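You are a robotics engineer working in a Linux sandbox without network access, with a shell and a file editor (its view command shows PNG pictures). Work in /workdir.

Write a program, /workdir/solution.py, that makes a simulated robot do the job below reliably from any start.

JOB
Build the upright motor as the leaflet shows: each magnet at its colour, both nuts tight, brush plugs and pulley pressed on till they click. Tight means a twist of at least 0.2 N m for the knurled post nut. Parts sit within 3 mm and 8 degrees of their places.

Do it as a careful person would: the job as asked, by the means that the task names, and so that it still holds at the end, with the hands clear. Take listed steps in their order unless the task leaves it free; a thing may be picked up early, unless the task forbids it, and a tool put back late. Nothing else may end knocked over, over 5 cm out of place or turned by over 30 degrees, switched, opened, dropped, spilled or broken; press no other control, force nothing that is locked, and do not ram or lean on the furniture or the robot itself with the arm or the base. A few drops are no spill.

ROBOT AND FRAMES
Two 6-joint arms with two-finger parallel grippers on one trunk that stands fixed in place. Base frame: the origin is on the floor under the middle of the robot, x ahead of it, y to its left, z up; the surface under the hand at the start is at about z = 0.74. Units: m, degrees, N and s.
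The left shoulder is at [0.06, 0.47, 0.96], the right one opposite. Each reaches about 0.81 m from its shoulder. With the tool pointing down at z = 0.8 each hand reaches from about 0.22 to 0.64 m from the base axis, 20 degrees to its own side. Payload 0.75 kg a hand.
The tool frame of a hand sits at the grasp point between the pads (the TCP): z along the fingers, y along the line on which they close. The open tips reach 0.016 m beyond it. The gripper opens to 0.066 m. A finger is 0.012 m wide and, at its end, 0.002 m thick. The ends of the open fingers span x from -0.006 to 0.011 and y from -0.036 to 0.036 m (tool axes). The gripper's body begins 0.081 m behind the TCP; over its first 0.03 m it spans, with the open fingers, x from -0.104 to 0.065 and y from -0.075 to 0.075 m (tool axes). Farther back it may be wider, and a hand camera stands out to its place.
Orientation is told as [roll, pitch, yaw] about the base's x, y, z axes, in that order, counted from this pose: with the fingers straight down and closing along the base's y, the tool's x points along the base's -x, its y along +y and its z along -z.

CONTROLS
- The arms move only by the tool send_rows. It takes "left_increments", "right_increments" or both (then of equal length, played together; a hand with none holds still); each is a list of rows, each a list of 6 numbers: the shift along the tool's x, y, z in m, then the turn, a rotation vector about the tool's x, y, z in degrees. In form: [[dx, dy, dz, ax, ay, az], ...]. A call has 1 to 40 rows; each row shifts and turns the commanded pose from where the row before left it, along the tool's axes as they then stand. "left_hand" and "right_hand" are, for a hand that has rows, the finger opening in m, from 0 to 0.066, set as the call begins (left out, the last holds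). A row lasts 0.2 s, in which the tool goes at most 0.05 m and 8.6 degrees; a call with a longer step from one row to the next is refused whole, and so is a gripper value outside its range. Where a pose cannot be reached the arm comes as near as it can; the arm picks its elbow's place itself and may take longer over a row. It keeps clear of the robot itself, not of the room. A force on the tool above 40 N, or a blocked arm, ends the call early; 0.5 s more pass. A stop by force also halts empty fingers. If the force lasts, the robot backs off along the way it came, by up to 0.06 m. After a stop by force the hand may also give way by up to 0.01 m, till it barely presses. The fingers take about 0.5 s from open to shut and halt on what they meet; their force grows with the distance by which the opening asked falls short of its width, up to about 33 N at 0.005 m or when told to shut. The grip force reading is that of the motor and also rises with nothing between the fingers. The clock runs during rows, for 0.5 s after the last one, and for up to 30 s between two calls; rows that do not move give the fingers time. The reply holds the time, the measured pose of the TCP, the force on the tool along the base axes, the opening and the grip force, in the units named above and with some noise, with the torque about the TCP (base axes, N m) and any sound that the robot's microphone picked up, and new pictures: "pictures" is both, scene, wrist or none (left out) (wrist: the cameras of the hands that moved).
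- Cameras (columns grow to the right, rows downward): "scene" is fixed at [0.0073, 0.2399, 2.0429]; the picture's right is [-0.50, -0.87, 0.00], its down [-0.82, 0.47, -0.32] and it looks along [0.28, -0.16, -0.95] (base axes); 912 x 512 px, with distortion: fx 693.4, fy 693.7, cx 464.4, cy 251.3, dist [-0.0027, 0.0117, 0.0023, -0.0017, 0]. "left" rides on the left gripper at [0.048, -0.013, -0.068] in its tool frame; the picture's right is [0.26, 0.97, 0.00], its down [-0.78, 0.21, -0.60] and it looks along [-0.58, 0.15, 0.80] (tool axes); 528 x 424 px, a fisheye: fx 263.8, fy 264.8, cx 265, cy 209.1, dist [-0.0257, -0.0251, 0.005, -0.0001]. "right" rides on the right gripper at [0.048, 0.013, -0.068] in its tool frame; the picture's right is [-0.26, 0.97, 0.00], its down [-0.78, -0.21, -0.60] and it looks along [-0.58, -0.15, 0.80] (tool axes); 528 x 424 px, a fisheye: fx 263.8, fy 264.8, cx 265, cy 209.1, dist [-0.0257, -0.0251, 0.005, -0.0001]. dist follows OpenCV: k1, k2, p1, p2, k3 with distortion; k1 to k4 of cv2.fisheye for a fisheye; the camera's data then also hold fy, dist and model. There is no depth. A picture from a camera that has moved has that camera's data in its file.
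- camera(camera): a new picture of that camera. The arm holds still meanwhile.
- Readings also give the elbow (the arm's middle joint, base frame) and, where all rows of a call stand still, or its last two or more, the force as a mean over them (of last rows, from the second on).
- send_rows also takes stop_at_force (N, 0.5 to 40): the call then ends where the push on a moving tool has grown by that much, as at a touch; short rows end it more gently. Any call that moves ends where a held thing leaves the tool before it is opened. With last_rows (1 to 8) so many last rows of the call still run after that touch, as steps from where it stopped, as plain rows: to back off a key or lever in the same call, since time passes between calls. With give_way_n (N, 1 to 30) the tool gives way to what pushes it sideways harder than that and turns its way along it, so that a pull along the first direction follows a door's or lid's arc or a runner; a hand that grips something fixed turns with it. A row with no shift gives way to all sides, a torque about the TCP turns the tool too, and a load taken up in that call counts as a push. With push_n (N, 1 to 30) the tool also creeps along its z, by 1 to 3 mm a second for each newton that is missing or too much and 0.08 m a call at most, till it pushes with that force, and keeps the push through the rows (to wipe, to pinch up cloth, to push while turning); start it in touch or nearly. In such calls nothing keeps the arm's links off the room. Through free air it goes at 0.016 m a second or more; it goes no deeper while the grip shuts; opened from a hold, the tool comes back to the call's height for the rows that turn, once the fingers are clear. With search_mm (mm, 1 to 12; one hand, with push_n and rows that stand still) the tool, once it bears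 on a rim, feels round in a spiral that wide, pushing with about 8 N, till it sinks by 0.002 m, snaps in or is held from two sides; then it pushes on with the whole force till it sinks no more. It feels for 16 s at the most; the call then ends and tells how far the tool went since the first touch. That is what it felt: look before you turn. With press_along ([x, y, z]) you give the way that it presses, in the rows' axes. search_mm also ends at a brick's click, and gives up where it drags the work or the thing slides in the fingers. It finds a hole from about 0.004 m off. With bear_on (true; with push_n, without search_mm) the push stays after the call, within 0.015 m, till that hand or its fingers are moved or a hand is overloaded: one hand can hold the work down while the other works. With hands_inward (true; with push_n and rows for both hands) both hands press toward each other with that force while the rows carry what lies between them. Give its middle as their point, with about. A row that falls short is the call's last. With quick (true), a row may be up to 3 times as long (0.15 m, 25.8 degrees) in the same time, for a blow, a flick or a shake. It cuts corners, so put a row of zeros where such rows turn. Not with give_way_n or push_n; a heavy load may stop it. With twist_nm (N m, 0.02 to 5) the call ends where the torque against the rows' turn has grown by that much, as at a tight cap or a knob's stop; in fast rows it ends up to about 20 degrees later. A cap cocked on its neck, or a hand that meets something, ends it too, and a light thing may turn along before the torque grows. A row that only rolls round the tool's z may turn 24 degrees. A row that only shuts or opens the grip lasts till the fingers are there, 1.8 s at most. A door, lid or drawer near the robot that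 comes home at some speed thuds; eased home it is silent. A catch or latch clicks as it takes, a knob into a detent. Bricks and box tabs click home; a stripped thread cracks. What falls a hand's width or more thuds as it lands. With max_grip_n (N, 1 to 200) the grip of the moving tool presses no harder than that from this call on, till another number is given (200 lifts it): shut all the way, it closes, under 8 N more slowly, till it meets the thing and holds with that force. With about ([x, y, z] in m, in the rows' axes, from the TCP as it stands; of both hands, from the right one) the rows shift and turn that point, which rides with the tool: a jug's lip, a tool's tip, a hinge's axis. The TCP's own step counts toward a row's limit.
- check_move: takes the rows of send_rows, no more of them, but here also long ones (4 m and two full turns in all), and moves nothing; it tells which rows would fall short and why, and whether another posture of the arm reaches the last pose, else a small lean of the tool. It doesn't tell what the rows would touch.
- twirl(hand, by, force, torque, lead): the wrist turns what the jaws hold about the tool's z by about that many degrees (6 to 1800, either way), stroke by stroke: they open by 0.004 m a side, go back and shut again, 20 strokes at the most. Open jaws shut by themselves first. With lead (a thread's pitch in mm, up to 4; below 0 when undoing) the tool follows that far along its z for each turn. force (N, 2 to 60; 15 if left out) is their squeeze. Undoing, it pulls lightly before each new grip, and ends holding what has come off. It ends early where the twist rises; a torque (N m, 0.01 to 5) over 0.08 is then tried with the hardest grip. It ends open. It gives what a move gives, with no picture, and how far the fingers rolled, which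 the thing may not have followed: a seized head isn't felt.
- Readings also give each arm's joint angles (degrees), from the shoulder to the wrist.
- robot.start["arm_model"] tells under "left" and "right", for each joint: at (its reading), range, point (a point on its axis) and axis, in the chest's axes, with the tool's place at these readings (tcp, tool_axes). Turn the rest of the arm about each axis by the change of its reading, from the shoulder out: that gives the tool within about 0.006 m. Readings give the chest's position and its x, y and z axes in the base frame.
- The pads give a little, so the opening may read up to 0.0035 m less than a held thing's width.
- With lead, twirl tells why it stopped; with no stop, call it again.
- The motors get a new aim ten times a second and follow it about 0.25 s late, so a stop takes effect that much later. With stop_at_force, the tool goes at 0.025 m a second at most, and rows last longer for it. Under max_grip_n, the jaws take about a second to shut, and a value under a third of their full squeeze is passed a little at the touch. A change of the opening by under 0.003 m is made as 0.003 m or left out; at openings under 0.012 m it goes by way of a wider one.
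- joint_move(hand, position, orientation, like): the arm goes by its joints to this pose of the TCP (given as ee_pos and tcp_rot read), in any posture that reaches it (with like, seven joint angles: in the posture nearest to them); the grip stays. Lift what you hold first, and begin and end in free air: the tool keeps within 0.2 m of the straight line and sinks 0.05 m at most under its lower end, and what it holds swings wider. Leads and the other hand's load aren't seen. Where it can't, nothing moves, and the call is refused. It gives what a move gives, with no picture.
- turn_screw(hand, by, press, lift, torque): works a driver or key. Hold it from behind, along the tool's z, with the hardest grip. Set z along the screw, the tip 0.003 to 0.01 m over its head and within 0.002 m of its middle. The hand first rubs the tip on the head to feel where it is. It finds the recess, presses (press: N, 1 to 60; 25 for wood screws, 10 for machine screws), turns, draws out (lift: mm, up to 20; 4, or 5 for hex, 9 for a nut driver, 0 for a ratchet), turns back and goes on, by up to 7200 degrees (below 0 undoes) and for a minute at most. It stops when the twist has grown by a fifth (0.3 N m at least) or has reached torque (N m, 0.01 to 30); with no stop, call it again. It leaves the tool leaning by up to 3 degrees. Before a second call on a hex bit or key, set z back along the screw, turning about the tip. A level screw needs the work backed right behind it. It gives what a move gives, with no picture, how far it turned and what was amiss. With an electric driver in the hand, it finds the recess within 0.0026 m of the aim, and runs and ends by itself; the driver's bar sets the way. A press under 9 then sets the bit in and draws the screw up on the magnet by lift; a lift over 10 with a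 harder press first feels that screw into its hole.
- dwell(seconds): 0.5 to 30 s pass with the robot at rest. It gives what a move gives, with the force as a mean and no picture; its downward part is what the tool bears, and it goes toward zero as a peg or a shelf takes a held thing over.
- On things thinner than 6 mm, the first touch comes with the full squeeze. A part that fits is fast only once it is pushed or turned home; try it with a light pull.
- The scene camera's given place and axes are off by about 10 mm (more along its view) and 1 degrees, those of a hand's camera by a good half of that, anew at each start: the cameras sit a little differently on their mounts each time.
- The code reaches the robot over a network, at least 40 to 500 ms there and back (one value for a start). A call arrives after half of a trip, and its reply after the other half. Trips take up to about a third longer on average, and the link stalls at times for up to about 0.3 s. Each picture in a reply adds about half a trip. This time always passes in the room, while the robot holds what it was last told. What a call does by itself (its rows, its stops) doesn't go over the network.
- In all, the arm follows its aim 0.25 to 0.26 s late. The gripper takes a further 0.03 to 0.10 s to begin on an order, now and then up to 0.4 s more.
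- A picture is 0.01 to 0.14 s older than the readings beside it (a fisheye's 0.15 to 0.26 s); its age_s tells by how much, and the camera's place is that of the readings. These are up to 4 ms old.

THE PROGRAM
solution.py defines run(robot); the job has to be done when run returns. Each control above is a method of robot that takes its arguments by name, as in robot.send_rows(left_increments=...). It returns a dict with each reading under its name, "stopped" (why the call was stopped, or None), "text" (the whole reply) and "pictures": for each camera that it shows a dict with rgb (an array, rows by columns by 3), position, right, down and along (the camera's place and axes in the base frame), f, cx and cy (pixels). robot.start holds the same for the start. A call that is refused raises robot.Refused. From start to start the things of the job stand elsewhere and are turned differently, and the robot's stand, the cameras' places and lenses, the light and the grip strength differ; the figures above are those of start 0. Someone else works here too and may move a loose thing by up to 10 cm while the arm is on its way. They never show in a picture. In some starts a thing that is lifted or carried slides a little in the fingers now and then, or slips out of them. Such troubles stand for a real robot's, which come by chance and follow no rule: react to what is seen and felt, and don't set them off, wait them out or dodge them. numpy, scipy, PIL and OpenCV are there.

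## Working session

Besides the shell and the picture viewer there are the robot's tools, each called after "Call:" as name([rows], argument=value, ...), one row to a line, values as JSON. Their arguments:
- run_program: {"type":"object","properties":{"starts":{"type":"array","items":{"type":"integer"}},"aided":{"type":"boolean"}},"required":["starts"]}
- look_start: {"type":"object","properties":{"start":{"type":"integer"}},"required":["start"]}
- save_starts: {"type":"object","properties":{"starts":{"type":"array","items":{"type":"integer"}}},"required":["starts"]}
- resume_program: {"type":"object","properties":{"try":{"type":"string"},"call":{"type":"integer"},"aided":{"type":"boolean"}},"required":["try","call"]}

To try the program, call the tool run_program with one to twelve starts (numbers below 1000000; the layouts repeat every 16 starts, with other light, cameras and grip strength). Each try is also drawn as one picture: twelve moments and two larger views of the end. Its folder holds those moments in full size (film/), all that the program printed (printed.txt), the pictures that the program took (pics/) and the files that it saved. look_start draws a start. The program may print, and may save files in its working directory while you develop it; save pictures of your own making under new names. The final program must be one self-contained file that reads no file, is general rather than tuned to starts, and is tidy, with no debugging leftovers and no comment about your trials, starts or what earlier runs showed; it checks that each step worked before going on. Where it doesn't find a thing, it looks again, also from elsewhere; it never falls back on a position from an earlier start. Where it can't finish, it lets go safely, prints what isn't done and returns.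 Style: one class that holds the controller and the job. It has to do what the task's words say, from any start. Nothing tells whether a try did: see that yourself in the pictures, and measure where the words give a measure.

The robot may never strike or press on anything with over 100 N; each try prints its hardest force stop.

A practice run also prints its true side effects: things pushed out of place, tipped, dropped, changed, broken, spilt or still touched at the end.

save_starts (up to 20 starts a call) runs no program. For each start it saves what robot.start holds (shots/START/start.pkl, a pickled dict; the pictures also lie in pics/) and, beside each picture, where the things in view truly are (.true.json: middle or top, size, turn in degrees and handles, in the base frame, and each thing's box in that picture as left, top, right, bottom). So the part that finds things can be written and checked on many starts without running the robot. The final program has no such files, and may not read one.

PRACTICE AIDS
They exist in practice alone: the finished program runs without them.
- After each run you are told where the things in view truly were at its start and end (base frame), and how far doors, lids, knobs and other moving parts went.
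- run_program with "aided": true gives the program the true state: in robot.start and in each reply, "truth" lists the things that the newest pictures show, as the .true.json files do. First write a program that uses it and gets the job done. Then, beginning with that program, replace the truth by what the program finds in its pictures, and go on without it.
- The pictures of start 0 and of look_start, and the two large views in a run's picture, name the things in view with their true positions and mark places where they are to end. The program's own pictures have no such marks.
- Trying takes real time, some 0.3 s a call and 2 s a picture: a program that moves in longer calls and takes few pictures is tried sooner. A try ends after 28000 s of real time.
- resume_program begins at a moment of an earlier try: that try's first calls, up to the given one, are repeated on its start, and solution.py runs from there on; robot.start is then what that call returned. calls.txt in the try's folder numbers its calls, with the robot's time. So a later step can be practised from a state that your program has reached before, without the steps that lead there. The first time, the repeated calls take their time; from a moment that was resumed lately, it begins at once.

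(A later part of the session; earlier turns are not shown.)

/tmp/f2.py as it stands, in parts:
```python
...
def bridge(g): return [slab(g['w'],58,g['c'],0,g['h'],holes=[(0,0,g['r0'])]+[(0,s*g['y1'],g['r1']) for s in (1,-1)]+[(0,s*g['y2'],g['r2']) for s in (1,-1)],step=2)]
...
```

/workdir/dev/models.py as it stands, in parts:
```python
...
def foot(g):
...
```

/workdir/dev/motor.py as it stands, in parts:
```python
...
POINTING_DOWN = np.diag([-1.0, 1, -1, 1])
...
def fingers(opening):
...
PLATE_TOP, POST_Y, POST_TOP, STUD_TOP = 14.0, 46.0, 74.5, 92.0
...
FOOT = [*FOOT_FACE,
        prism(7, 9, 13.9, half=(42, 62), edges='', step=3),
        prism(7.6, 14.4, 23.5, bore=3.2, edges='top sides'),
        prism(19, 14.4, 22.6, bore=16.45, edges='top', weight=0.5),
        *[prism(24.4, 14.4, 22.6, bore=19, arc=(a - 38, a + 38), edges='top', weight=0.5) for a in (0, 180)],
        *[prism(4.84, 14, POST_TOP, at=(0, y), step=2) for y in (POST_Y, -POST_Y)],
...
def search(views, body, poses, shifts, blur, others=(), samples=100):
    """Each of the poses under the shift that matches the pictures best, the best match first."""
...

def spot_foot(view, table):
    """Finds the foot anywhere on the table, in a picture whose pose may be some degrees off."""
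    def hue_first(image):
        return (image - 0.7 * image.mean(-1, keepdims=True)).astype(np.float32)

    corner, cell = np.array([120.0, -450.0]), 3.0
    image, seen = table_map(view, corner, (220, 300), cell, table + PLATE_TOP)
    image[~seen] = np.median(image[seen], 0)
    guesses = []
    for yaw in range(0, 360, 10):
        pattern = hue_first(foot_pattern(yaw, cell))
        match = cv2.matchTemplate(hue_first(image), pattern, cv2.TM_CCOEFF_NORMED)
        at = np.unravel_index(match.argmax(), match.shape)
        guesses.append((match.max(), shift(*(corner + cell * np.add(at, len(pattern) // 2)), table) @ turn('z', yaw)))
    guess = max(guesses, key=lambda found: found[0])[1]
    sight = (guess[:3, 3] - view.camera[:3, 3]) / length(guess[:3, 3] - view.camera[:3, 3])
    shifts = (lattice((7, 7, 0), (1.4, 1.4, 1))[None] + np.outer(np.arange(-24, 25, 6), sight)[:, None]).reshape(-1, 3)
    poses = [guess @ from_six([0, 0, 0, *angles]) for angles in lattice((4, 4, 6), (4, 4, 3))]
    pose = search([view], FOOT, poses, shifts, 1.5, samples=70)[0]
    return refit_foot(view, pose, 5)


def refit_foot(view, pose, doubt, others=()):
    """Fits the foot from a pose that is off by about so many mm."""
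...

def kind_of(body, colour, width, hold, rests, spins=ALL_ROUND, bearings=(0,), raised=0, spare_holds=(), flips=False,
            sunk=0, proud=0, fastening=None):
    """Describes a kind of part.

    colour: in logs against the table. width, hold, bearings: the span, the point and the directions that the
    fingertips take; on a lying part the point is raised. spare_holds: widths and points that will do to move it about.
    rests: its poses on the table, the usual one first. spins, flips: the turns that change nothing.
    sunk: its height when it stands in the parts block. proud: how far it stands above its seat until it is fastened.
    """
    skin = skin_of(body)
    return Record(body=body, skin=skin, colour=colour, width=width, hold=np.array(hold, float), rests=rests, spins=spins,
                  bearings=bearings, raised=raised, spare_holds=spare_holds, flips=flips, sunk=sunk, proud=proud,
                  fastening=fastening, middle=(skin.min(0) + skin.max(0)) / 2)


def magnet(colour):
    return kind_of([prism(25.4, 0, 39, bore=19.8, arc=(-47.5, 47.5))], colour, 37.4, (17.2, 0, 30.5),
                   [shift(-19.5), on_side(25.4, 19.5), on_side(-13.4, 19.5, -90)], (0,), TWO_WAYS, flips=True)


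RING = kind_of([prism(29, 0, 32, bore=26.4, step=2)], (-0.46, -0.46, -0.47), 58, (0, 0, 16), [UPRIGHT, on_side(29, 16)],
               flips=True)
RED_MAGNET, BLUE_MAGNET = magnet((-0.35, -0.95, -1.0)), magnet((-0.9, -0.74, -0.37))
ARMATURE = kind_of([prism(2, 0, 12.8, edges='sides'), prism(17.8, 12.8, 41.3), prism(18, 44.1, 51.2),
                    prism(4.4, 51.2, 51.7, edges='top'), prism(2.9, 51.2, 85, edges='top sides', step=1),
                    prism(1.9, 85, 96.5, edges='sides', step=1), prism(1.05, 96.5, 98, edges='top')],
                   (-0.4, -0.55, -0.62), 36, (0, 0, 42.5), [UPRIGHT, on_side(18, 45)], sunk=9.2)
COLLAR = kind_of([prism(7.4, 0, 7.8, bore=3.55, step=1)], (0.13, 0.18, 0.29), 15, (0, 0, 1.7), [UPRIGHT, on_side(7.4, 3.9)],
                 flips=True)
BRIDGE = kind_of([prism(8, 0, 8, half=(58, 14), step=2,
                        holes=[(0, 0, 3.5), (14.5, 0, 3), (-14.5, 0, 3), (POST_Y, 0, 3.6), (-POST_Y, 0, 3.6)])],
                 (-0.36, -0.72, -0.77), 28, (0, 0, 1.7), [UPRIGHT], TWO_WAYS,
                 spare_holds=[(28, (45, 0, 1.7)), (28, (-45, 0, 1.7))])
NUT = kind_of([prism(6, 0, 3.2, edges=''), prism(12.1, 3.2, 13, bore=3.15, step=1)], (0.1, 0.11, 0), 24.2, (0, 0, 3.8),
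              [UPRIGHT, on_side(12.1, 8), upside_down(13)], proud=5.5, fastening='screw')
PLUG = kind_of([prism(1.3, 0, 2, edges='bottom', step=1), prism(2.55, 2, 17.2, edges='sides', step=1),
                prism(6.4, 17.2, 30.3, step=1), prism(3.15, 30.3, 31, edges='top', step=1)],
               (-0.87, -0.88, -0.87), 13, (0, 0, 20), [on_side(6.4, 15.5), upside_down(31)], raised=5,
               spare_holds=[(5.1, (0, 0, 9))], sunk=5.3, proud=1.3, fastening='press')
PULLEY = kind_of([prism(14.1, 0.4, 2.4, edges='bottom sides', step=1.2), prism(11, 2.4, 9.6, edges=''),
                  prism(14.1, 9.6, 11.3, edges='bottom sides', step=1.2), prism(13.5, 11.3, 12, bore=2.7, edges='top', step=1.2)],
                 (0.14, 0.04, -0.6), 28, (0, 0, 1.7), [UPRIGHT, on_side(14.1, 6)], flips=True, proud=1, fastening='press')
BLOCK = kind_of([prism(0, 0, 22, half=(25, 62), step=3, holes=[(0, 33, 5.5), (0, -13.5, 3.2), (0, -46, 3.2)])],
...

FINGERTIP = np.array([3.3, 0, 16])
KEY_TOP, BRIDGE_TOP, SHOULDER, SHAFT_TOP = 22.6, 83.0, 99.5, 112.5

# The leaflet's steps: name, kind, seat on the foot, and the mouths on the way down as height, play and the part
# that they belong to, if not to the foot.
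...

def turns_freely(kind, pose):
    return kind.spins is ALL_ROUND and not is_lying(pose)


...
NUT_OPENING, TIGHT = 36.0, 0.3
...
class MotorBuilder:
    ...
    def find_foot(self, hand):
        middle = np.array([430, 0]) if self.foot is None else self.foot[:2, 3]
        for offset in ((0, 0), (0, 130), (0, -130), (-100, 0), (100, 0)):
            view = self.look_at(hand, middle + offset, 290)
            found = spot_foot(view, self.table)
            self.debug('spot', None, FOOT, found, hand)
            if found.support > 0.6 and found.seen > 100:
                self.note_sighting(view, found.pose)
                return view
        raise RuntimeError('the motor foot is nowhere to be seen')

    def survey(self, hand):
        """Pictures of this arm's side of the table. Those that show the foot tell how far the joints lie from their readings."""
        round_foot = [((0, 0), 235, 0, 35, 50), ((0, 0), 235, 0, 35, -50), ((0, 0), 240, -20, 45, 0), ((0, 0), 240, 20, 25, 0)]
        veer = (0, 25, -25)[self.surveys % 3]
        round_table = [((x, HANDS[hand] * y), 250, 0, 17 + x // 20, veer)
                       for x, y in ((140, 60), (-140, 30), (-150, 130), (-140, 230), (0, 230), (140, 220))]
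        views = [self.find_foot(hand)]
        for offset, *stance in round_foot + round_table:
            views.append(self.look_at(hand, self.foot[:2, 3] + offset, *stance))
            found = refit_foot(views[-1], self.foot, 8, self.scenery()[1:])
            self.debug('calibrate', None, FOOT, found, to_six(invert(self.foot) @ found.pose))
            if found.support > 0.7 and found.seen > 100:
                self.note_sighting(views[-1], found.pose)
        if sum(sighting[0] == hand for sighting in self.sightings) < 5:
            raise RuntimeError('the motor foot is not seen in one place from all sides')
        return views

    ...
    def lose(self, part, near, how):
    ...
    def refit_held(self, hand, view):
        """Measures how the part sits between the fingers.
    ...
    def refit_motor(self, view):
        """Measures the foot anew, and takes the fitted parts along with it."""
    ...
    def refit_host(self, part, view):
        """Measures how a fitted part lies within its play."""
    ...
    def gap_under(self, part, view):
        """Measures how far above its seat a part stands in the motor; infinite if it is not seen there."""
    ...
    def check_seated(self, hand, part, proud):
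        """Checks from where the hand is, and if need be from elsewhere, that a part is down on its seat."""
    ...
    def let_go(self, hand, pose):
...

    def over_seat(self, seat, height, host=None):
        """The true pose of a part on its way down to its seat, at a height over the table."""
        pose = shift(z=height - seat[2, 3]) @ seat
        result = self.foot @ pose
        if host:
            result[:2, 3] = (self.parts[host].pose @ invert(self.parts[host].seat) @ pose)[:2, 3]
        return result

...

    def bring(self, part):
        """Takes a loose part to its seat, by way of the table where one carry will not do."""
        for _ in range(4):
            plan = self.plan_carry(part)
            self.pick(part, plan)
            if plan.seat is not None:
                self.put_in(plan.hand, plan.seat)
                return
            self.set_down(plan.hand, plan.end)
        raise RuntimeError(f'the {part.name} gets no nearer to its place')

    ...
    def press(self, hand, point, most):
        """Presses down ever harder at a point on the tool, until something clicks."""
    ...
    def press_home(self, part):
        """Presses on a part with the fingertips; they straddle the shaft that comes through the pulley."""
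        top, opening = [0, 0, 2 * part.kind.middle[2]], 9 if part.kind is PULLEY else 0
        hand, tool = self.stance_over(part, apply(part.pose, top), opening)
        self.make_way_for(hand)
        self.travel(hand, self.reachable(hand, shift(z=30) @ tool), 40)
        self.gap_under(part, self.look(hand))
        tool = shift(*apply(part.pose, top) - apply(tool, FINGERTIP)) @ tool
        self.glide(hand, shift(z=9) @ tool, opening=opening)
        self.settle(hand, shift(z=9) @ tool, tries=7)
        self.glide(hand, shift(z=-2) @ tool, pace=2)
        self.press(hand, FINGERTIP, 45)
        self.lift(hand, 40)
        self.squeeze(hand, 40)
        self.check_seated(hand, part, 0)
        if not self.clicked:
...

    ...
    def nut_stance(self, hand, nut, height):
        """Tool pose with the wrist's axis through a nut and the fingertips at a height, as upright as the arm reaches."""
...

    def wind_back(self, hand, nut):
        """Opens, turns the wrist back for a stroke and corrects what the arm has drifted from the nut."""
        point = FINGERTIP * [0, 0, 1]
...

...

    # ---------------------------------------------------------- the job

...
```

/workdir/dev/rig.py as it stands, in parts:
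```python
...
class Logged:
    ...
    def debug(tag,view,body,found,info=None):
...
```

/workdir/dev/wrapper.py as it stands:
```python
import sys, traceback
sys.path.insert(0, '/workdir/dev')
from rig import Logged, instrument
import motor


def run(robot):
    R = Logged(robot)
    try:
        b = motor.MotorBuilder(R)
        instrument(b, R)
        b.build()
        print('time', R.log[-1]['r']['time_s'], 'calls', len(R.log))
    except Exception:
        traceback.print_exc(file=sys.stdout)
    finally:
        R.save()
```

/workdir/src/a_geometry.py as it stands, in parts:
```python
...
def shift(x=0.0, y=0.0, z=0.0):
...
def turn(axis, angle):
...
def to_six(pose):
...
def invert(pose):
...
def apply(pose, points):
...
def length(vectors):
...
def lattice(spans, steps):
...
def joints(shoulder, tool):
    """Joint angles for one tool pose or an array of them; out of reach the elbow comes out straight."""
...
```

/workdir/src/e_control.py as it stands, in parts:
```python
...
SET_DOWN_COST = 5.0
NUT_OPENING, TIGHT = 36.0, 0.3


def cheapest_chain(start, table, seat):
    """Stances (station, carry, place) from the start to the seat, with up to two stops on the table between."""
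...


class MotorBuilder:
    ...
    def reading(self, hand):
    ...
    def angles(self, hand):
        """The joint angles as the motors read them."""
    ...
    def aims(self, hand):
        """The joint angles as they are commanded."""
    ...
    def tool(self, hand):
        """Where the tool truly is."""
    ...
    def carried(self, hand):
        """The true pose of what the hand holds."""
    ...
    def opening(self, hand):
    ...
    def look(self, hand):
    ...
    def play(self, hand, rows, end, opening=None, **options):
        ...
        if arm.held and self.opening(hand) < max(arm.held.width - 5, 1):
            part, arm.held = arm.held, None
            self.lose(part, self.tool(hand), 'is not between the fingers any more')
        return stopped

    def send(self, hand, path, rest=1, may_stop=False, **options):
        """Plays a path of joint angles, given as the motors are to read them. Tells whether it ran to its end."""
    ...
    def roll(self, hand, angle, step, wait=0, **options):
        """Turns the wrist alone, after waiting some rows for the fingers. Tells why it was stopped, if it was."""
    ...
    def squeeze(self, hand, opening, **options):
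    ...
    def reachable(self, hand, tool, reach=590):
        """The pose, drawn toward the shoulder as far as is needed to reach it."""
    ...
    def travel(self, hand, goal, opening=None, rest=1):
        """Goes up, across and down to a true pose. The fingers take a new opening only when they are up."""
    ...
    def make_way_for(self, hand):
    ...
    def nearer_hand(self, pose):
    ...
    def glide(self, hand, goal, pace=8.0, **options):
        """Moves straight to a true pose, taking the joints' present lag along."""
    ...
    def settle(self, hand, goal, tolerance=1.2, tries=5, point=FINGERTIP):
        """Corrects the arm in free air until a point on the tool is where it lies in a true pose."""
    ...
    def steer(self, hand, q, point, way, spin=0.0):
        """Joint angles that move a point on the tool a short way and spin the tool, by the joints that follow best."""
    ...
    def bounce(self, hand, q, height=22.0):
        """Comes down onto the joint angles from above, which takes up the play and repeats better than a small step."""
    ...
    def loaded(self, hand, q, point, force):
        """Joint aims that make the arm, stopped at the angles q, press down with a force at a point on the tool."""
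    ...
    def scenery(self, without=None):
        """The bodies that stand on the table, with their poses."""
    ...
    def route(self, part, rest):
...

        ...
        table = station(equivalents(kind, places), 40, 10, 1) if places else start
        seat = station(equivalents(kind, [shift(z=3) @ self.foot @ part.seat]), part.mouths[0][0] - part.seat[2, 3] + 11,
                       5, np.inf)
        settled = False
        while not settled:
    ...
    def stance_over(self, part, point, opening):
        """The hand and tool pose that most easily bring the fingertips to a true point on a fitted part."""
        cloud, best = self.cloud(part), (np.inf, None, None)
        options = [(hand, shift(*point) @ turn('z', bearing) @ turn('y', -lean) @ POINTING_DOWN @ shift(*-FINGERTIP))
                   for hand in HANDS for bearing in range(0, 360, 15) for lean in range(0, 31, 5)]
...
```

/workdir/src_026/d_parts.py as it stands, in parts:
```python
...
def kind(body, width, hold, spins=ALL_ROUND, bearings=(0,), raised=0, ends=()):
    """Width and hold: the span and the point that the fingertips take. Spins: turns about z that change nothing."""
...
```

```bash
cd /workdir && cp dev/wrapper.py solution.py && cp -r src /tmp/src_028 && cat > /tmp/ed.py <<'EOF'
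import re
def sub(f,a,b,n=1):
    p='/workdir/src/'+f+'.py'; s=open(p).read(); assert s.count(a)>=1,(f,a); assert n==0 or s.count(a)==n,(f,a,s.count(a)); open(p,'w').write(s.replace(a,b))
def between(f,a,b,new):
    p='/workdir/src/'+f+'.py'; s=open(p).read(); i=s.index(a); j=s.index(b,i+1); open(p,'w').write(s[:i]+new+s[j:])
EOF
cp /tmp/ed.py dev/ed.py; cat > /tmp/e1.py <<'EOF'
from ed import *
between('d_parts',"# The leaflet's steps","def turns_freely",'''
def mouth_at(height, play, host=None, aside=0):
    """An opening that a part's lower end has to find: on a fitted host or on the foot, best met aside of its middle."""
    return Record(height=height, play=play, host=host, aside=aside)


# The leaflet's steps: name, kind, seat on the foot, and the mouths on the way down.
MAGNET_MOUTHS = [mouth_at(45.8, 2.2, 'ring', aside=-1.5), mouth_at(KEY_TOP, 1.5, aside=1.8)]
STEPS = (
    ('ring', RING, shift(z=13.8), [mouth_at(KEY_TOP, 1.3)]),
    ('red magnet', RED_MAGNET, shift(z=16.4) @ turn('z', 90), MAGNET_MOUTHS),
    ('blue magnet', BLUE_MAGNET, shift(z=16.4) @ turn('z', -90), MAGNET_MOUTHS),
    ('armature', ARMATURE, shift(z=14.5), [mouth_at(42.4, 2.0), mouth_at(23, 0.9)]),
    ('collar', COLLAR, shift(z=66.3), [mouth_at(SHAFT_TOP, 2.0, 'armature'), mouth_at(SHOULDER, 0.9, 'armature')]),
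    ('bridge', BRIDGE, shift(z=75) @ turn('z', 90),
     [mouth_at(SHAFT_TOP, 2.0, 'armature'), mouth_at(SHOULDER, 1.5), mouth_at(STUD_TOP, 0.9)]),
    ('left nut', NUT, shift(0, POST_Y, BRIDGE_TOP), [mouth_at(STUD_TOP, 0.9)]),
    ('right nut', NUT, shift(0, -POST_Y, BRIDGE_TOP), [mouth_at(STUD_TOP, 0.9)]),
    ('left plug', PLUG, shift(0, 14.5, 66.4), [mouth_at(BRIDGE_TOP, 0.8, 'bridge')]),
    ('right plug', PLUG, shift(0, -14.5, 66.4), [mouth_at(BRIDGE_TOP, 0.8, 'bridge')]),
    ('pulley', PULLEY, shift(z=SHOULDER), [mouth_at(SHAFT_TOP, 1.0, 'armature')]))


''')
sub('d_parts','raised=0, spare','raised=3, spare')
sub('d_parts',"flips=True, proud=1, fastening='press')","raised=4.3, flips=True, proud=1,\n                 fastening='press')")
sub('d_parts',"FINGERTIP = np.array([3.3, 0, 16])","FINGERTIP, TOE = np.array([3.3, 0, 16]), np.array([7.0, 0, 16])\nSIGHT = np.array([-0.47, 0, 0.88])  # from the hand's camera to the fingertips")
sub('d_parts',"(17.2, 0, 30.5)","(17.2, 0, 31)")
# planner
sub('e_control',"part.mouths[0][0] - part.seat[2, 3] + 11,\n                       5, np.inf)\n","part.mouths[0].height - part.seat[2, 3] + 11,\n                       5, np.inf)\n        seat.costs += [glancing(seat.poses @ carry.grip) for carry in carries]\n")
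sub('e_control',"def cheapest_chain",'''def glancing(tools):
    """The cost of watching the fingertips from so low that distances along the table are hard to tell."""
    return (np.maximum(np.degrees(np.arccos(-tools[..., 2, :3] @ SIGHT)) - 45, 0) / 15) ** 2


def cheapest_chain''')
sub('e_control',"""            part, arm.held = arm.held, None
            self.lose(""","""            part, arm.held = arm.held, None
            self.squeeze(hand, part.width + 5)
            self.lose(""")
sub('e_control',"NUT_OPENING, TIGHT = 36.0, 0.3","NUT_OPENING = 36.0")
sub('e_control',"""        options = [(hand, shift(*point) @ turn('z', bearing) @ turn('y', -lean) @ POINTING_DOWN @ shift(*-FINGERTIP))""","""        options = [(hand, shift(*point) @ turn('z', bearing) @ turn('y', -lean) @ POINTING_DOWN @ shift(*-TOE))""")
sub('e_control',"most easily bring the fingertips to","most easily bring the fingers' toe to")
# foot
between('c_vision',"def spot_foot(view, table):","    def hue_first",'''def spot_foot(view, table, riders=()):
    """Finds the foot, with these bodies on it, anywhere on the table, in a picture whose pose may be some degrees off."""
''')
sub('c_vision',"""    pose = search([view], FOOT, poses, shifts, 1.5, samples=70)[0]
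    return refit_foot(view, pose, 5)""","""    pose = search([view], FOOT, poses, shifts, 1.5, [(body, guess @ seat) for body, seat in riders], samples=70)[0]
    return refit_foot(view, pose, 5, [(body, pose @ seat) for body, seat in riders])""")
sub('f_seeing',"""            found = spot_foot(view, self.table)
""","""            found = spot_foot(view, self.table, [(part.kind.body, part.seat) for part in self.parts.values() if part.fitted])
            if self.foot is not None:
                found = max(found, refit_foot(view, self.foot, 8, self.scenery()[1:]), key=lambda fitted: fitted.support)
""")
sub('f_seeing',"if found.support > 0.7 and found.seen > 100:","if found.support > 0.7 - 0.08 * self.parts['ring'].fitted and found.seen > 100:")
between('g_handling',"    def over_seat","    def bring",'''    def over_seat(self, seat, mouth, height=0):
        """The true pose of a part on its way down to its seat, at a height over one of its mouths."""
        pose = shift(z=mouth.height + height - seat[2, 3]) @ seat @ shift(mouth.aside)
        result = self.foot @ pose
        if mouth.host:
            host = self.parts[mouth.host]
            result[:2, 3] = (host.pose @ invert(host.seat) @ pose)[:2, 3]
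        return result

    def align(self, hand, seat):
        """Holds the part just over its first mouth and measures both anew."""
        part = self.arms[hand].held
        mouth = part.mouths[0]
        self.travel(hand, self.reachable(hand, self.over_seat(seat, mouth, 18) @ part.grip, 594))
        for hover, tolerance in ((12, 2.5), (6, 1.2), (6, 1.2)):
            before = self.over_seat(seat, mouth, hover) @ part.grip
            self.settle(hand, before, tolerance, point=invert(part.grip)[:3, 3])
            view = self.look(hand)
            seen = self.refit_held(hand, view)
            self.refit_motor(view)
            if mouth.host:
                self.refit_host(self.parts[mouth.host], view)
            change = to_six(invert(before) @ self.over_seat(seat, mouth, hover) @ part.grip)
            if seen and hover == 6 and length(change) < 1.2:
                return
        if not seen:
            raise RuntimeError(f'the {part.name} cannot be made out between the fingers')

    def thread(self, hand, place, play, lift, doubt, pecks):
        """Pecks about a true point, ever deeper, until the held part's lower end sinks in or shifts in the fingers."""
        arm, part, width = self.arms[hand], self.arms[hand].held, self.opening(hand)
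        point, spots = invert(part.grip)[:3, 3], lattice((4.5, 4.5), (0.3, 0.3))
        sight = (self.tool(hand)[:3, :3] @ SIGHT)[:2]
        vague = (0.45 / (sight @ sight + 1e-6) + 0.4) * (spots @ sight) ** 2
        belief = np.exp(-0.5 * (length(spots) ** 2 - vague) / doubt ** 2)
        nearby = length(spots[:, None] - spots) < play
        self.bounce(hand, self.aims(hand), lift - 8)
        at = self.carried(hand)[:3, 3] - place
        self.debug('dry', None, None, None, at)
        q = joints(arm.shoulder, shift(z=-5.2 - at[2]) @ arm.command)
        for _ in range(pecks):
            aim = spots[(nearby @ belief).argmax()]
            q = self.steer(hand, q, point, np.r_[0.7 * (aim - at[:2]), -0.4])
            self.bounce(hand, q, lift)
            at = self.carried(hand)[:3, 3] - place
            self.debug('peck', None, None, None, (place[2] - self.table, aim, at, self.reply[hand + '_wrist_force'], self.opening(hand)))
            if at[2] < -2.3:
                excess = at[:2] * max(1 - 0.7 * play / length(at[:2]), 0)
                part.grip = invert(shift(*-excess) @ self.carried(hand)) @ self.tool(hand)
                return True
            if abs(self.opening(hand) - width) > 0.5:
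                break
            belief *= 1 - 0.8 * np.exp(-0.5 * (length(spots - at[:2]) / (0.6 * play)) ** 2)
        return False

    def lower(self, hand, goal):
        """Lowers the held part toward a true pose, and tells how far above it the part has stayed."""
        self.glide(hand, shift(*goal[:3, 3] - self.carried(hand)[:3, 3]) @ self.tool(hand), pace=3)
        self.debug('lower', None, None, None, (goal[2, 3] - self.table, self.carried(hand)[:3, 3] - goal[:3, 3], self.reply[hand + '_wrist_force']))
        return self.carried(hand)[2, 3] - goal[2, 3]

    def enter(self, hand, seat, doubt, pecks):
        """Takes the held part through its mouths and down to its seat. Tells whether it has got there."""
        part = self.arms[hand].held
        for mouth in part.mouths:
            depth = part.mouths[0].height - mouth.height
            if depth and self.lower(hand, self.over_seat(seat, mouth, 3)) > 6:
                return False
            lift = min(depth + 9, 27) if depth else 27
            if not self.thread(hand, self.over_seat(seat, mouth)[:3, 3], mouth.play, lift, doubt, pecks):
                return False
        return self.lower(hand, self.over_seat(seat, mouth_at(seat[2, 3], 0, mouth.host), part.kind.proud - 3)) < 7

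    def put_in(self, hand, seat):
        part, self.clicked = self.arms[hand].held, False
        for doubt, pecks in ((0.9, 5), (1.3, 6), (1.7, 8), (2.0, 8)):
            self.align(hand, seat)
            if self.enter(hand, seat, doubt, pecks) or self.clicked:
                break
        else:
            raise RuntimeError(f'the {part.name} does not go in')
        if part.kind.fastening == 'press':
            self.press(hand, apply(invert(part.grip), part.kind.hold), 30)
        part.fitted = True
        self.let_go(hand, self.foot @ shift(z=part.kind.proud) @ part.seat)
        self.check_seated(hand, part, part.kind.proud)

''')
sub('g_handling',"apply(tool, FINGERTIP)) @ tool\n        self.glide(hand, shift(z=9) @ tool, opening=opening)\n        self.settle(hand, shift(z=9) @ tool, tries=7)","apply(tool, TOE)) @ tool\n        self.glide(hand, shift(z=9) @ tool, opening=opening)\n        self.settle(hand, shift(z=9) @ tool, tries=7)")
sub('g_handling',"self.press(hand, FINGERTIP, 45)","self.press(hand, TOE, 45)")
between('g_handling',"    def wind_back","    # ---------------------------------------------------------- the job",'''    def wind_back(self, hand, nut, angle, point):
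        """Opens, turns the wrist back to an angle and brings a point on the tool back into the nut."""
        for attempt in range(4):
            off = apply(self.tool(hand), point) - apply(self.foot @ nut.seat, [0, 0, 7.5])
            if attempt and length(off) < 2:
                break
            q = self.steer(hand, self.aims(hand), point, -0.5 * off)
            self.send(hand, [q], opening=NUT_OPENING)
            self.roll(hand, angle - q[5], 23, wait=3 if attempt else 0)
        self.debug('centred', None, None, None, (attempt, off))

    def tighten(self, hand, nut, twist):
        """Turns a nut with the hardest grip, pressing down to hold the foot. Tells whether the twist was reached."""
        self.wind_back(hand, nut, -25, np.array([2.2, 0, 14]))
        self.squeeze(hand, 0, max_grip_n=200)
        q, gripped = self.aims(hand), self.opening(hand) > NUT.width - 4
        self.send(hand, [self.loaded(hand, q, FINGERTIP, 6)], rest=2)
        self.debug('loaded', None, None, None, (self.opening(hand), apply(invert(self.foot) @ self.tool(hand), FINGERTIP), self.reply[hand + '_wrist_force']))
        tight = gripped and 'torque' in str(self.roll(hand, 45, 1.5, twist_nm=twist))
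        self.debug('tightened', None, None, None, (self.opening(hand), self.angles(hand)[5], np.dot(self.reply[hand + '_torque'], self.reading(hand)[:3, 2]), apply(invert(self.foot) @ self.tool(hand), FINGERTIP)))
        if tight:
            self.roll(hand, 8, 1.5)
            self.debug('extra', None, None, None, (self.opening(hand), self.angles(hand)[5], np.dot(self.reply[hand + '_torque'], self.reading(hand)[:3, 2])))
        self.send(hand, [np.r_[q[:5], self.angles(hand)[5]]], may_stop=True)
        self.squeeze(hand, NUT_OPENING)
        return tight

    def run_down(self, hand, nut):
        """Turns a nut in strokes of a light grip until it is down on the bridge."""
        signs = 0
        for _ in range(16):
            self.wind_back(hand, nut, -140, np.array([0, 0, 16.0]))
            gap = self.gap_under(nut, self.look(hand))
            if gap == np.inf:
                self.check_seated(hand, nut, NUT.proud)
                raise RuntimeError(f'the {nut.name} was out of sight')
            signs += gap < 0.3
            stopped = self.roll(hand, 280, 14, wait=7, opening=0, max_grip_n=9, twist_nm=0.06)
            if stopped and gap < 2.5 or signs > 2:
                return
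        raise RuntimeError(f'the {nut.name} does not run down')

    def screw_down(self, nut):
        hand = self.nearer_hand(nut.pose)
        self.make_way_for(hand)
        self.travel(hand, self.reachable(hand, self.nut_stance(hand, nut, 118), 594), NUT_OPENING)
        self.refit_motor(self.look(hand))
        self.glide(hand, self.nut_stance(hand, nut, 95), pace=4)
        self.settle(hand, self.nut_stance(hand, nut, 95), 1.5)
        self.roll(hand, -140 - self.aims(hand)[5], 23, wait=3)  # the arm sags onto its aim while the wrist turns
        self.run_down(hand, nut)
        tight = any(self.tighten(hand, nut, twist) for twist in (0.25, 0.23, 0.21))
        self.lift(hand, 30)
        self.check_seated(hand, nut, 0)
        if not tight:
            raise RuntimeError(f'the {nut.name} is not tight')

''')
EOF
./py /tmp/e1.py && ./build && time ./py dev/fake.py 6 && ./py dev/plans.py 0 1 2 3 4 5
```

```text
The motor is built.
time 928.2000000000018 calls 373
calls 372 time 928 /tmp/tmp3gzlvvhv
0 l0/0 l0/1 l0/1 r20/2 r20/4 l5/0 l0/0 r10/2 l21s8/14>r45/7 r50/8 r20/2 5s
1 l20/2 l15/7 l25/8 l30/4 l25/5 l25/5 l20/2 r15/3 r43s16/11 r46s8/11 r25/3 3s
2 l5/0 l0/1 l0/1 l30/5 l0/0 l0/0 l0/0 l15/2 l8s8/16>l50/8 r46s8/10 r5/5>l0/0 4s
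3 l5/0 l5/8 l5/3 l5/0 l5/1 l10/1 l10/1 l20/2 r19s16/18>r45/7 r10/12>l40/7 r30/4 5s
4 l5/0 l0/2 l0/1 l0/0 l15/2 l20/2 l0/0 l10/1 r45/10 l37s32/24 l25/2 3s
5 l5/0 l0/1 l5/3 l5/0 l25/5 l10/1 r10/6>l0/0 l15/1 r40/7 r10/12>l40/7 r30/4 4s
real	0m6.060s
user	0m5.789s
sys	0m0.179s
```

Call:
run_program(starts=[0,1,13,2,5,8,10,12], aided=true)

```text
start 0: the simulator could not run this start; take another

start 1: the program ran to its end; ended at 1566 s after 533 calls; force stops 0; side effects: none; picture: runs/030_start1/film.png
truly, at the start (base frame, m): steel yoke ring middle [0.58, 0.232, 0.756], turned 121.0 degrees; red magnet middle [0.427, 0.123, 0.759], turned -6.0 degrees; blue magnet middle [0.359, 0.124, 0.759], turned -163.0 degrees; copper armature middle [0.626, 0.103, 0.789], turned 138.0 degrees; white thrust collar middle [0.402, -0.092, 0.744], turned 176.0 degrees; brown bearing bridge middle [0.342, 0.006, 0.744], turned -86.0 degrees; knurled post nut middle [0.345, -0.098, 0.746], turned 29.0 degrees; knurled post nut middle [0.385, -0.148, 0.746], turned -160.0 degrees; black brush plug middle [0.605, -0.185, 0.746], turned -48.0 degrees; black brush plug middle [0.459, -0.092, 0.746], turned 155.0 degrees; yellow drive pulley middle [0.556, -0.091, 0.746], turned -134.0 degrees; motor foot middle [0.5, 0.01, 0.786], turned -90.0 degrees; blue mailer right inner wall middle [0.477, 0.336, 0.741], turned to 0.0 degrees (shut 90.0, open 0.0); blue mailer right wall top middle [0.477, 0.37, 0.741], turned to 0.0 degrees (shut 90.0, open 0.0); blue mailer right front ear middle [0.385, 0.413, 0.741], turned to -0.0 degrees (shut 90.0, open 0.0); blue mailer right outer wall middle [0.477, 0.405, 0.741], turned to 0.0 degrees (shut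 90.0, open 0.0)
truly, at the end (base frame, m): steel yoke ring middle [0.499, 0.011, 0.771], turned 83.0 degrees; red magnet middle [0.498, 0.031, 0.777], turned 92.0 degrees; blue magnet middle [0.498, 0.007, 0.775], turned -84.0 degrees; copper armature middle [0.512, 0.232, 0.758], turned 157.0 degrees; white thrust collar middle [0.402, -0.092, 0.744], turned 176.0 degrees; brown bearing bridge middle [0.342, 0.006, 0.744], turned -86.0 degrees; knurled post nut middle [0.345, -0.098, 0.746], turned 29.0 degrees; knurled post nut middle [0.385, -0.148, 0.746], turned -160.0 degrees; black brush plug middle [0.605, -0.185, 0.746], turned -48.0 degrees; black brush plug middle [0.459, -0.092, 0.746], turned 155.0 degrees; yellow drive pulley middle [0.556, -0.091, 0.746], turned -134.0 degrees; blue mailer right front ear middle [0.385, 0.413, 0.741], turned to -0.0 degrees (shut 90.0, open 0.0); blue mailer front wall middle [0.384, 0.545, 0.741], turned to 0.0 degrees (shut 90.0, open 0.0); blue mailer right outer wall middle [0.477, 0.405, 0.741], turned to 0.0 degrees (shut 90.0, open 0.0); blue mailer right wall top middle [0.477, 0.37, 0.741], turned to 0.0 degrees (shut 90.0, open 0.0); blue mailer right inner wall middle [0.477, 0.336, 0.741], turned to 0.0 degrees (shut 90.0, open 0.0)
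truly, parts that move: blue mailer right inner wall turns from 90 (shut) to 0 (open) degrees: 0 at the start, 0 to 0 on the way, 0 at the end; blue mailer right wall top turns from 90 (shut) to 0 (open) degrees: 0 at the start, 0 to 0 on the way, 0 at the end; blue mailer right front ear turns from 90 (shut) to 0 (open) degrees: -0 at the start, -0 to -0 on the way, -0 at the end; blue mailer right outer wall turns from 90 (shut) to 0 (open) degrees: 0 at the start, 0 to 0 on the way, 0 at the end; blue mailer front wall turns from 90 (shut) to 0 (open) degrees: 0 at the start, 0 to 0 on the way, 0 at the end; blue mailer right back ear turns from 90 (shut) to 0 (open) degrees: 0 at the start, 0 to 0 on the way, 0 at the end; blue mailer right lid wing turns from 90 (shut) to 0 (open) degrees: 0 at the start, 0 to 0 on the way, 0 at the end
armature: the armature does not go in
armature: the armature is not where it was
armature: the armature does not go in
armature: the armature does not go in
armature: the armature does not go in
armature: the armature is not between the fingers any more
Not done: armature, collar, bridge, left nut, right nut, left plug, right plug, pulley
time 1566.1 calls 534

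start 13: the simulator could not run this start; take another

start 2: the simulator could not run this start; take another

start 5: the program ran to its end; ended at 1646 s after 565 calls; force stops 0; side effects: none; picture: runs/030_start5/film.png
truly, at the start (base frame, m): steel yoke ring middle [0.315, 0.086, 0.756], turned -136.0 degrees; red magnet middle [0.4, 0.181, 0.759], turned 157.0 degrees; blue magnet middle [0.31, 0.249, 0.759], turned 80.0 degrees; copper armature middle [0.52, 0.176, 0.789], turned -31.0 degrees; white thrust collar middle [0.394, -0.099, 0.744], turned 106.0 degrees; brown bearing bridge middle [0.489, 0.278, 0.744], turned -129.0 degrees; knurled post nut middle [0.31, -0.062, 0.746], turned 48.0 degrees; knurled post nut middle [0.493, -0.061, 0.746], turned -22.0 degrees; black brush plug middle [0.466, -0.117, 0.746], turned -9.0 degrees; black brush plug middle [0.515, -0.149, 0.746], turned -168.0 degrees; yellow drive pulley middle [0.404, -0.147, 0.746], turned -28.0 degrees; motor foot middle [0.45, 0.06, 0.786], turned -90.0 degrees; drilled parts block middle [0.585, -0.04, 0.751], turned -90.0 degrees; blue mailer right inner wall middle [0.427, 0.386, 0.741], turned to 0.0 degrees (shut 90.0, open 0.0); blue mailer right wall top middle [0.427, 0.42, 0.741], turned to 0.0 degrees (shut 90.0, open 0.0); blue mailer right front ear middle [0.335, 0.463, 0.741], turned to -0.0 degrees (shut 90.0, open 0.0)
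truly, at the end (base frame, m): steel yoke ring middle [0.441, 0.058, 0.77], turned -139.0 degrees; red magnet middle [0.443, 0.077, 0.776], turned 82.0 degrees; blue magnet middle [0.439, 0.039, 0.776], turned -96.0 degrees; copper armature middle [0.441, 0.057, 0.804], turned -99.0 degrees; brown bearing bridge middle [0.441, 0.057, 0.819], turned 83.0 degrees; knurled post nut middle [0.447, 0.103, 0.829], turned 48.0 degrees; knurled post nut middle [0.436, 0.012, 0.829], turned -39.0 degrees; black brush plug middle [0.44, 0.043, 0.822], turned -101.0 degrees; black brush plug middle [0.443, 0.072, 0.822], turned -111.0 degrees; yellow drive pulley middle [0.441, 0.057, 0.846], turned -127.0 degrees; blue mailer right inner wall middle [0.427, 0.386, 0.741], turned to 0.0 degrees (shut 90.0, open 0.0); blue mailer right outer wall middle [0.427, 0.455, 0.741], turned to 0.0 degrees (shut 90.0, open 0.0); blue mailer front wall middle [0.334, 0.595, 0.741], turned to 0.0 degrees (shut 90.0, open 0.0); blue mailer middle [0.427, 0.595, 0.741], turned -90.0 degrees; blue mailer right back ear middle [0.519, 0.463, 0.741], turned to 0.0 degrees (shut 90.0, open 0.0); blue mailer back wall middle [0.52, 0.595, 0.741], turned to -0.0 degrees (shut 90.0, open 0.0)
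truly, parts that move: blue mailer right inner wall turns from 90 (shut) to 0 (open) degrees: 0 at the start, 0 to 0 on the way, 0 at the end; blue mailer right wall top turns from 90 (shut) to 0 (open) degrees: 0 at the start, 0 to 0 on the way, 0 at the end; blue mailer right front ear turns from 90 (shut) to 0 (open) degrees: -0 at the start, -0 to -0 on the way, -0 at the end; blue mailer right outer wall turns from 90 (shut) to 0 (open) degrees: 0 at the start, 0 to 0 on the way, 0 at the end; blue mailer front wall turns from 90 (shut) to 0 (open) degrees: 0 at the start, 0 to 0 on the way, 0 at the end; blue mailer right back ear turns from 90 (shut) to 0 (open) degrees: 0 at the start, 0 to 0 on the way, 0 at the end; blue mailer right lid wing turns from 90 (shut) to 0 (open) degrees: 0 at the start, 0 to 0 on the way, 0 at the end; blue mailer back wall turns from 90 (shut) to 0 (open) degrees: -0 at the start, -0 to -0 on the way, -0 at the end
ring: the ring is not where it was
The motor is built.
time 1645.5 calls 566

start 8: the program ran to its end; ended at 1431 s after 381 calls; force stops 0; side effects: none; picture: runs/030_start8/film.png
truly, at the start (base frame, m): steel yoke ring middle [0.409, 0.143, 0.756], turned -75.0 degrees; red magnet middle [0.318, 0.187, 0.759], turned 162.0 degrees; blue magnet middle [0.29, 0.12, 0.759], turned -140.0 degrees; copper armature middle [0.326, -0.274, 0.789], turned -118.0 degrees; white thrust collar middle [0.319, -0.211, 0.744], turned 79.0 degrees; brown bearing bridge middle [0.534, 0.1, 0.744], turned -73.0 degrees; knurled post nut middle [0.273, -0.207, 0.746], turned -55.0 degrees; knurled post nut middle [0.255, -0.136, 0.746], turned -110.0 degrees; black brush plug middle [0.46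, 0.052, 0.746], turned 172.0 degrees; black brush plug middle [0.451, -0.183, 0.746], turned 53.0 degrees; yellow drive pulley middle [0.384, -0.23, 0.746], turned -81.0 degrees; motor foot middle [0.4, -0.04, 0.786], turned -90.0 degrees; blue mailer right inner wall middle [0.377, 0.286, 0.741], turned to 0.0 degrees (shut 90.0, open 0.0); blue mailer right wall top middle [0.377, 0.32, 0.741], turned to 0.0 degrees (shut 90.0, open 0.0); blue mailer right outer wall middle [0.377, 0.355, 0.741], turned to 0.0 degrees (shut 90.0, open 0.0); drilled parts block middle [0.535, -0.14, 0.751], turned -90.0 degrees
truly, at the end (base frame, m): steel yoke ring middle [0.397, -0.032, 0.77], turned -127.0 degrees; red magnet middle [0.284, -0.093, 0.746], turned -18.0 degrees; blue magnet middle [0.29, 0.12, 0.759], turned -140.0 degrees; copper armature middle [0.326, -0.274, 0.789], turned -118.0 degrees; white thrust collar middle [0.319, -0.211, 0.744], turned 79.0 degrees; brown bearing bridge middle [0.534, 0.1, 0.744], turned -73.0 degrees; knurled post nut middle [0.273, -0.207, 0.746], turned -55.0 degrees; knurled post nut middle [0.255, -0.136, 0.746], turned -110.0 degrees; black brush plug middle [0.46, 0.052, 0.746], turned 172.0 degrees; black brush plug middle [0.451, -0.183, 0.746], turned 53.0 degrees; yellow drive pulley middle [0.384, -0.23, 0.746], turned -81.0 degrees; blue mailer right front ear middle [0.285, 0.363, 0.741], turned to -0.0 degrees (shut 90.0, open 0.0); blue mailer front wall middle [0.284, 0.495, 0.741], turned to 0.0 degrees (shut 90.0, open 0.0); blue mailer right outer wall middle [0.377, 0.355, 0.741], turned to 0.0 degrees (shut 90.0, open 0.0); blue mailer middle [0.377, 0.495, 0.741], turned -90.0 degrees; blue mailer right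 wall top middle [0.377, 0.32, 0.741], turned to 0.0 degrees (shut 90.0, open 0.0)
truly, parts that move: blue mailer right inner wall turns from 90 (shut) to 0 (open) degrees: 0 at the start, 0 to 0 on the way, 0 at the end; blue mailer right wall top turns from 90 (shut) to 0 (open) degrees: 0 at the start, 0 to 0 on the way, 0 at the end; blue mailer right outer wall turns from 90 (shut) to 0 (open) degrees: 0 at the start, 0 to 0 on the way, 0 at the end; blue mailer right front ear turns from 90 (shut) to 0 (open) degrees: -0 at the start, -0 to -0 on the way, -0 at the end; blue mailer front wall turns from 90 (shut) to 0 (open) degrees: 0 at the start, 0 to 0 on the way, 0 at the end; blue mailer right back ear turns from 90 (shut) to 0 (open) degrees: 0 at the start, 0 to 0 on the way, 0 at the end; blue mailer right lid wing turns from 90 (shut) to 0 (open) degrees: 0 at the start, 0 to 0 on the way, 0 at the end
red magnet: the red magnet is not between the fingers any more
red magnet: the red magnet is nowhere to be seen
red magnet: the red magnet is not where it was
red magnet: the red magnet is nowhere to be seen
red magnet: the red magnet is not where it was
red magnet: the red magnet is nowhere to be seen
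Not done: red magnet, blue magnet, armature, collar, bridge, left nut, right nut, left plug, right plug, pulley
time 1431.3 calls 382

start 10: the program ran to its end; ended at 2072 s after 591 calls; force stops 0; side effects: none; picture: runs/030_start10/film.png
truly, at the start (base frame, m): steel yoke ring middle [0.546, 0.088, 0.756], turned 78.0 degrees; red magnet middle [0.361, 0.14, 0.759], turned 66.0 degrees; blue magnet middle [0.262, 0.144, 0.759], turned 158.0 degrees; copper armature middle [0.42, -0.129, 0.789], turned -120.0 degrees; white thrust collar middle [0.319, 0.019, 0.744], turned 106.0 degrees; brown bearing bridge middle [0.44, 0.197, 0.744], turned 168.0 degrees; knurled post nut middle [0.359, -0.154, 0.746], turned 122.0 degrees; knurled post nut middle [0.306, -0.105, 0.746], turned 169.0 degrees; black brush plug middle [0.572, -0.176, 0.746], turned -122.0 degrees; black brush plug middle [0.476, -0.107, 0.746], turned -117.0 degrees; yellow drive pulley middle [0.484, -0.188, 0.746], turned 92.0 degrees; motor foot middle [0.4, 0.01, 0.786], turned -90.0 degrees; drilled parts block middle [0.535, -0.09, 0.751], turned -90.0 degrees; blue mailer right inner wall middle [0.377, 0.336, 0.741], turned to 0.0 degrees (shut 90.0, open 0.0); blue mailer right wall top middle [0.377, 0.37, 0.741], turned to 0.0 degrees (shut 90.0, open 0.0); blue mailer right outer wall middle [0.377, 0.405, 0.741], turned to 0.0 degrees (shut 90.0, open 0.0)
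truly, at the end (base frame, m): steel yoke ring middle [0.399, 0.01, 0.77], turned 66.0 degrees; red magnet middle [0.4, 0.029, 0.776], turned 86.0 degrees; blue magnet middle [0.398, -0.01, 0.776], turned -92.0 degrees; copper armature middle [0.399, 0.01, 0.804], turned -62.0 degrees; white thrust collar middle [0.399, 0.011, 0.81], turned 105.0 degrees; brown bearing bridge middle [0.4, 0.01, 0.819], turned 90.0 degrees; knurled post nut middle [0.399, -0.036, 0.829], turned 125.0 degrees; knurled post nut middle [0.399, 0.056, 0.829], turned 143.0 degrees; black brush plug middle [0.399, 0.025, 0.822], turned -134.0 degrees; black brush plug middle [0.309, -0.059, 0.747], turned 90.0 degrees; yellow drive pulley middle [0.484, -0.188, 0.746], turned 92.0 degrees; blue mailer right front ear middle [0.285, 0.413, 0.741], turned to -0.0 degrees (shut 90.0, open 0.0); blue mailer right outer wall middle [0.377, 0.405, 0.741], turned to 0.0 degrees (shut 90.0, open 0.0); blue mailer right wall top middle [0.377, 0.37, 0.741], turned to 0.0 degrees (shut 90.0, open 0.0); yellow panel plug middle [0.54, -0.552, 0.746], turned -90.0 degrees; blue mailer right inner wall middle [0.377, 0.336, 0.741], turned to 0.0 degrees (shut 90.0, open 0.0)
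truly, parts that move: blue mailer right inner wall turns from 90 (shut) to 0 (open) degrees: 0 at the start, 0 to 0 on the way, 0 at the end; blue mailer right wall top turns from 90 (shut) to 0 (open) degrees: 0 at the start, 0 to 0 on the way, 0 at the end; blue mailer right outer wall turns from 90 (shut) to 0 (open) degrees: 0 at the start, 0 to 0 on the way, 0 at the end; blue mailer right front ear turns from 90 (shut) to 0 (open) degrees: -0 at the start, -0 to -0 on the way, -0 at the end; blue mailer front wall turns from 90 (shut) to 0 (open) degrees: 0 at the start, 0 to 0 on the way, 0 at the end; blue mailer right back ear turns from 90 (shut) to 0 (open) degrees: 0 at the start, 0 to 0 on the way, 0 at the end; blue mailer right lid wing turns from 90 (shut) to 0 (open) degrees: 0 at the start, 0 to 0 on the way, 0 at the end
right plug: the right plug was not gripped well
right plug: the right plug was not gripped well
right plug: the right plug was not gripped well
right plug: the right plug is not where it was
right plug: the right plug is not where it was
right plug: the right plug is not where it was
Not done: right plug, pulley
time 2071.9 calls 592

start 12: the program ran to its end; ended at 693 s after 220 calls; force stops 0; side effects: none; picture: runs/030_start12/film.png
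truly, at the start (base frame, m): steel yoke ring middle [0.541, 0.241, 0.756], turned -108.0 degrees; red magnet middle [0.392, 0.115, 0.759], turned -14.0 degrees; blue magnet middle [0.312, -0.136, 0.759], turned -79.0 degrees; copper armature middle [0.478, 0.114, 0.789], turned -38.0 degrees; white thrust collar middle [0.29, -0.212, 0.744], turned 1.0 degrees; brown bearing bridge middle [0.577, 0.056, 0.744], turned -115.0 degrees; knurled post nut middle [0.489, -0.192, 0.746], turned 13.0 degrees; knurled post nut middle [0.347, -0.236, 0.746], turned -175.0 degrees; black brush plug middle [0.661, -0.253, 0.746], turned -118.0 degrees; black brush plug middle [0.54, -0.253, 0.746], turned -159.0 degrees; yellow drive pulley middle [0.464, -0.241, 0.746], turned -115.0 degrees; motor foot middle [0.45, -0.04, 0.786], turned -90.0 degrees; blue mailer right inner wall middle [0.427, 0.286, 0.741], turned to 0.0 degrees (shut 90.0, open 0.0); blue mailer right wall top middle [0.427, 0.32, 0.741], turned to 0.0 degrees (shut 90.0, open 0.0); drilled parts block middle [0.585, -0.14, 0.751], turned -90.0 degrees; blue mailer right front ear middle [0.335, 0.363, 0.741], turned to -0.0 degrees (shut 90.0, open 0.0)
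truly, at the end (base frame, m): steel yoke ring middle [0.45, -0.04, 0.77], turned -105.0 degrees; red magnet middle [0.449, -0.022, 0.776], turned 92.0 degrees; blue magnet middle [0.449, -0.059, 0.776], turned -91.0 degrees; copper armature middle [0.45, -0.04, 0.804], turned -36.0 degrees; white thrust collar middle [0.45, -0.041, 0.81], turned -104.0 degrees; brown bearing bridge middle [0.577, 0.056, 0.744], turned -115.0 degrees; knurled post nut middle [0.489, -0.192, 0.746], turned 13.0 degrees; knurled post nut middle [0.347, -0.236, 0.746], turned -175.0 degrees; black brush plug middle [0.661, -0.253, 0.746], turned -118.0 degrees; black brush plug middle [0.54, -0.253, 0.746], turned -159.0 degrees; yellow drive pulley middle [0.464, -0.241, 0.746], turned -115.0 degrees; blue mailer right front ear middle [0.335, 0.363, 0.741], turned to -0.0 degrees (shut 90.0, open 0.0); blue mailer front wall middle [0.334, 0.495, 0.741], turned to 0.0 degrees (shut 90.0, open 0.0); blue mailer right outer wall middle [0.427, 0.355, 0.741], turned to 0.0 degrees (shut 90.0, open 0.0); blue mailer middle [0.427, 0.495, 0.741], turned -90.0 degrees; blue mailer right wall top middle [0.427, 0.32, 0.741], turned to 0.0 degrees (shut 90.0, open 0.0)
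truly, parts that move: blue mailer right inner wall turns from 90 (shut) to 0 (open) degrees: 0 at the start, 0 to 0 on the way, 0 at the end; blue mailer right wall top turns from 90 (shut) to 0 (open) degrees: 0 at the start, 0 to 0 on the way, 0 at the end; blue mailer right front ear turns from 90 (shut) to 0 (open) degrees: -0 at the start, -0 to -0 on the way, -0 at the end; blue mailer right outer wall turns from 90 (shut) to 0 (open) degrees: 0 at the start, 0 to 0 on the way, 0 at the end; blue mailer front wall turns from 90 (shut) to 0 (open) degrees: 0 at the start, 0 to 0 on the way, 0 at the end; blue mailer right back ear turns from 90 (shut) to 0 (open) degrees: 0 at the start, 0 to 0 on the way, 0 at the end; blue mailer right lid wing turns from 90 (shut) to 0 (open) degrees: 0 at the start, 0 to 0 on the way, 0 at the end
bridge: no arm can take the bridge to its place
bridge: no arm can take the bridge to its place
bridge: no arm can take the bridge to its place
bridge: no arm can take the bridge to its place
bridge: no arm can take the bridge to its place
bridge: no arm can take the bridge to its place
Not done: bridge, left nut, right nut, left plug, right plug, pulley
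time 693.1 calls 221
```

```bash
cd /workdir; ls runs | grep 030; for s in 0 13 2; do ls runs/030_start$s 2>/dev/null | head -30 | tr '\n' ' '; echo; tail -2 runs/030_start$s/debug.txt | cut -c1-200; done; free -m; dmesg 2>/dev/null | tail -5; df -h /workdir | tail -1; du -sh runs
```

```text
030_start0
030_start1
030_start10
030_start12
030_start13
030_start2
030_start5
030_start8
dbg debug.txt pics printed.txt solution.py 
46 spotted sup 0.58 n 731 ring 0.57 [ 30.53 174.54  16.27] 0.0
46 spotted sup 0.74 n 648 parts block 0.73 [135.35 -99.63  10.92] 0.0
dbg debug.txt pics printed.txt solution.py 
46 spotted sup 0.79 n 616 parts block 0.77 [ 135.77 -100.03   10.81] 0.0
46 spotted sup 0.76 n 948 armature 0.75 [-58.23 109.27  48.65] 0.0
dbg debug.txt pics printed.txt solution.py 
46 spotted sup 0.65 n 699 ring 0.65 [100.11  95.54  15.5 ] 0.0
46 spotted sup 0.76 n 625 parts block 0.75 [ 134.76 -100.34    9.96] 0.0
               total        used        free      shared  buff/cache   available
Mem:            3984         351        3456          13         402        3633
Swap:              0           0           0
/dev/vda        252G  4.0G   78G   5% /
2.5G	runs
```

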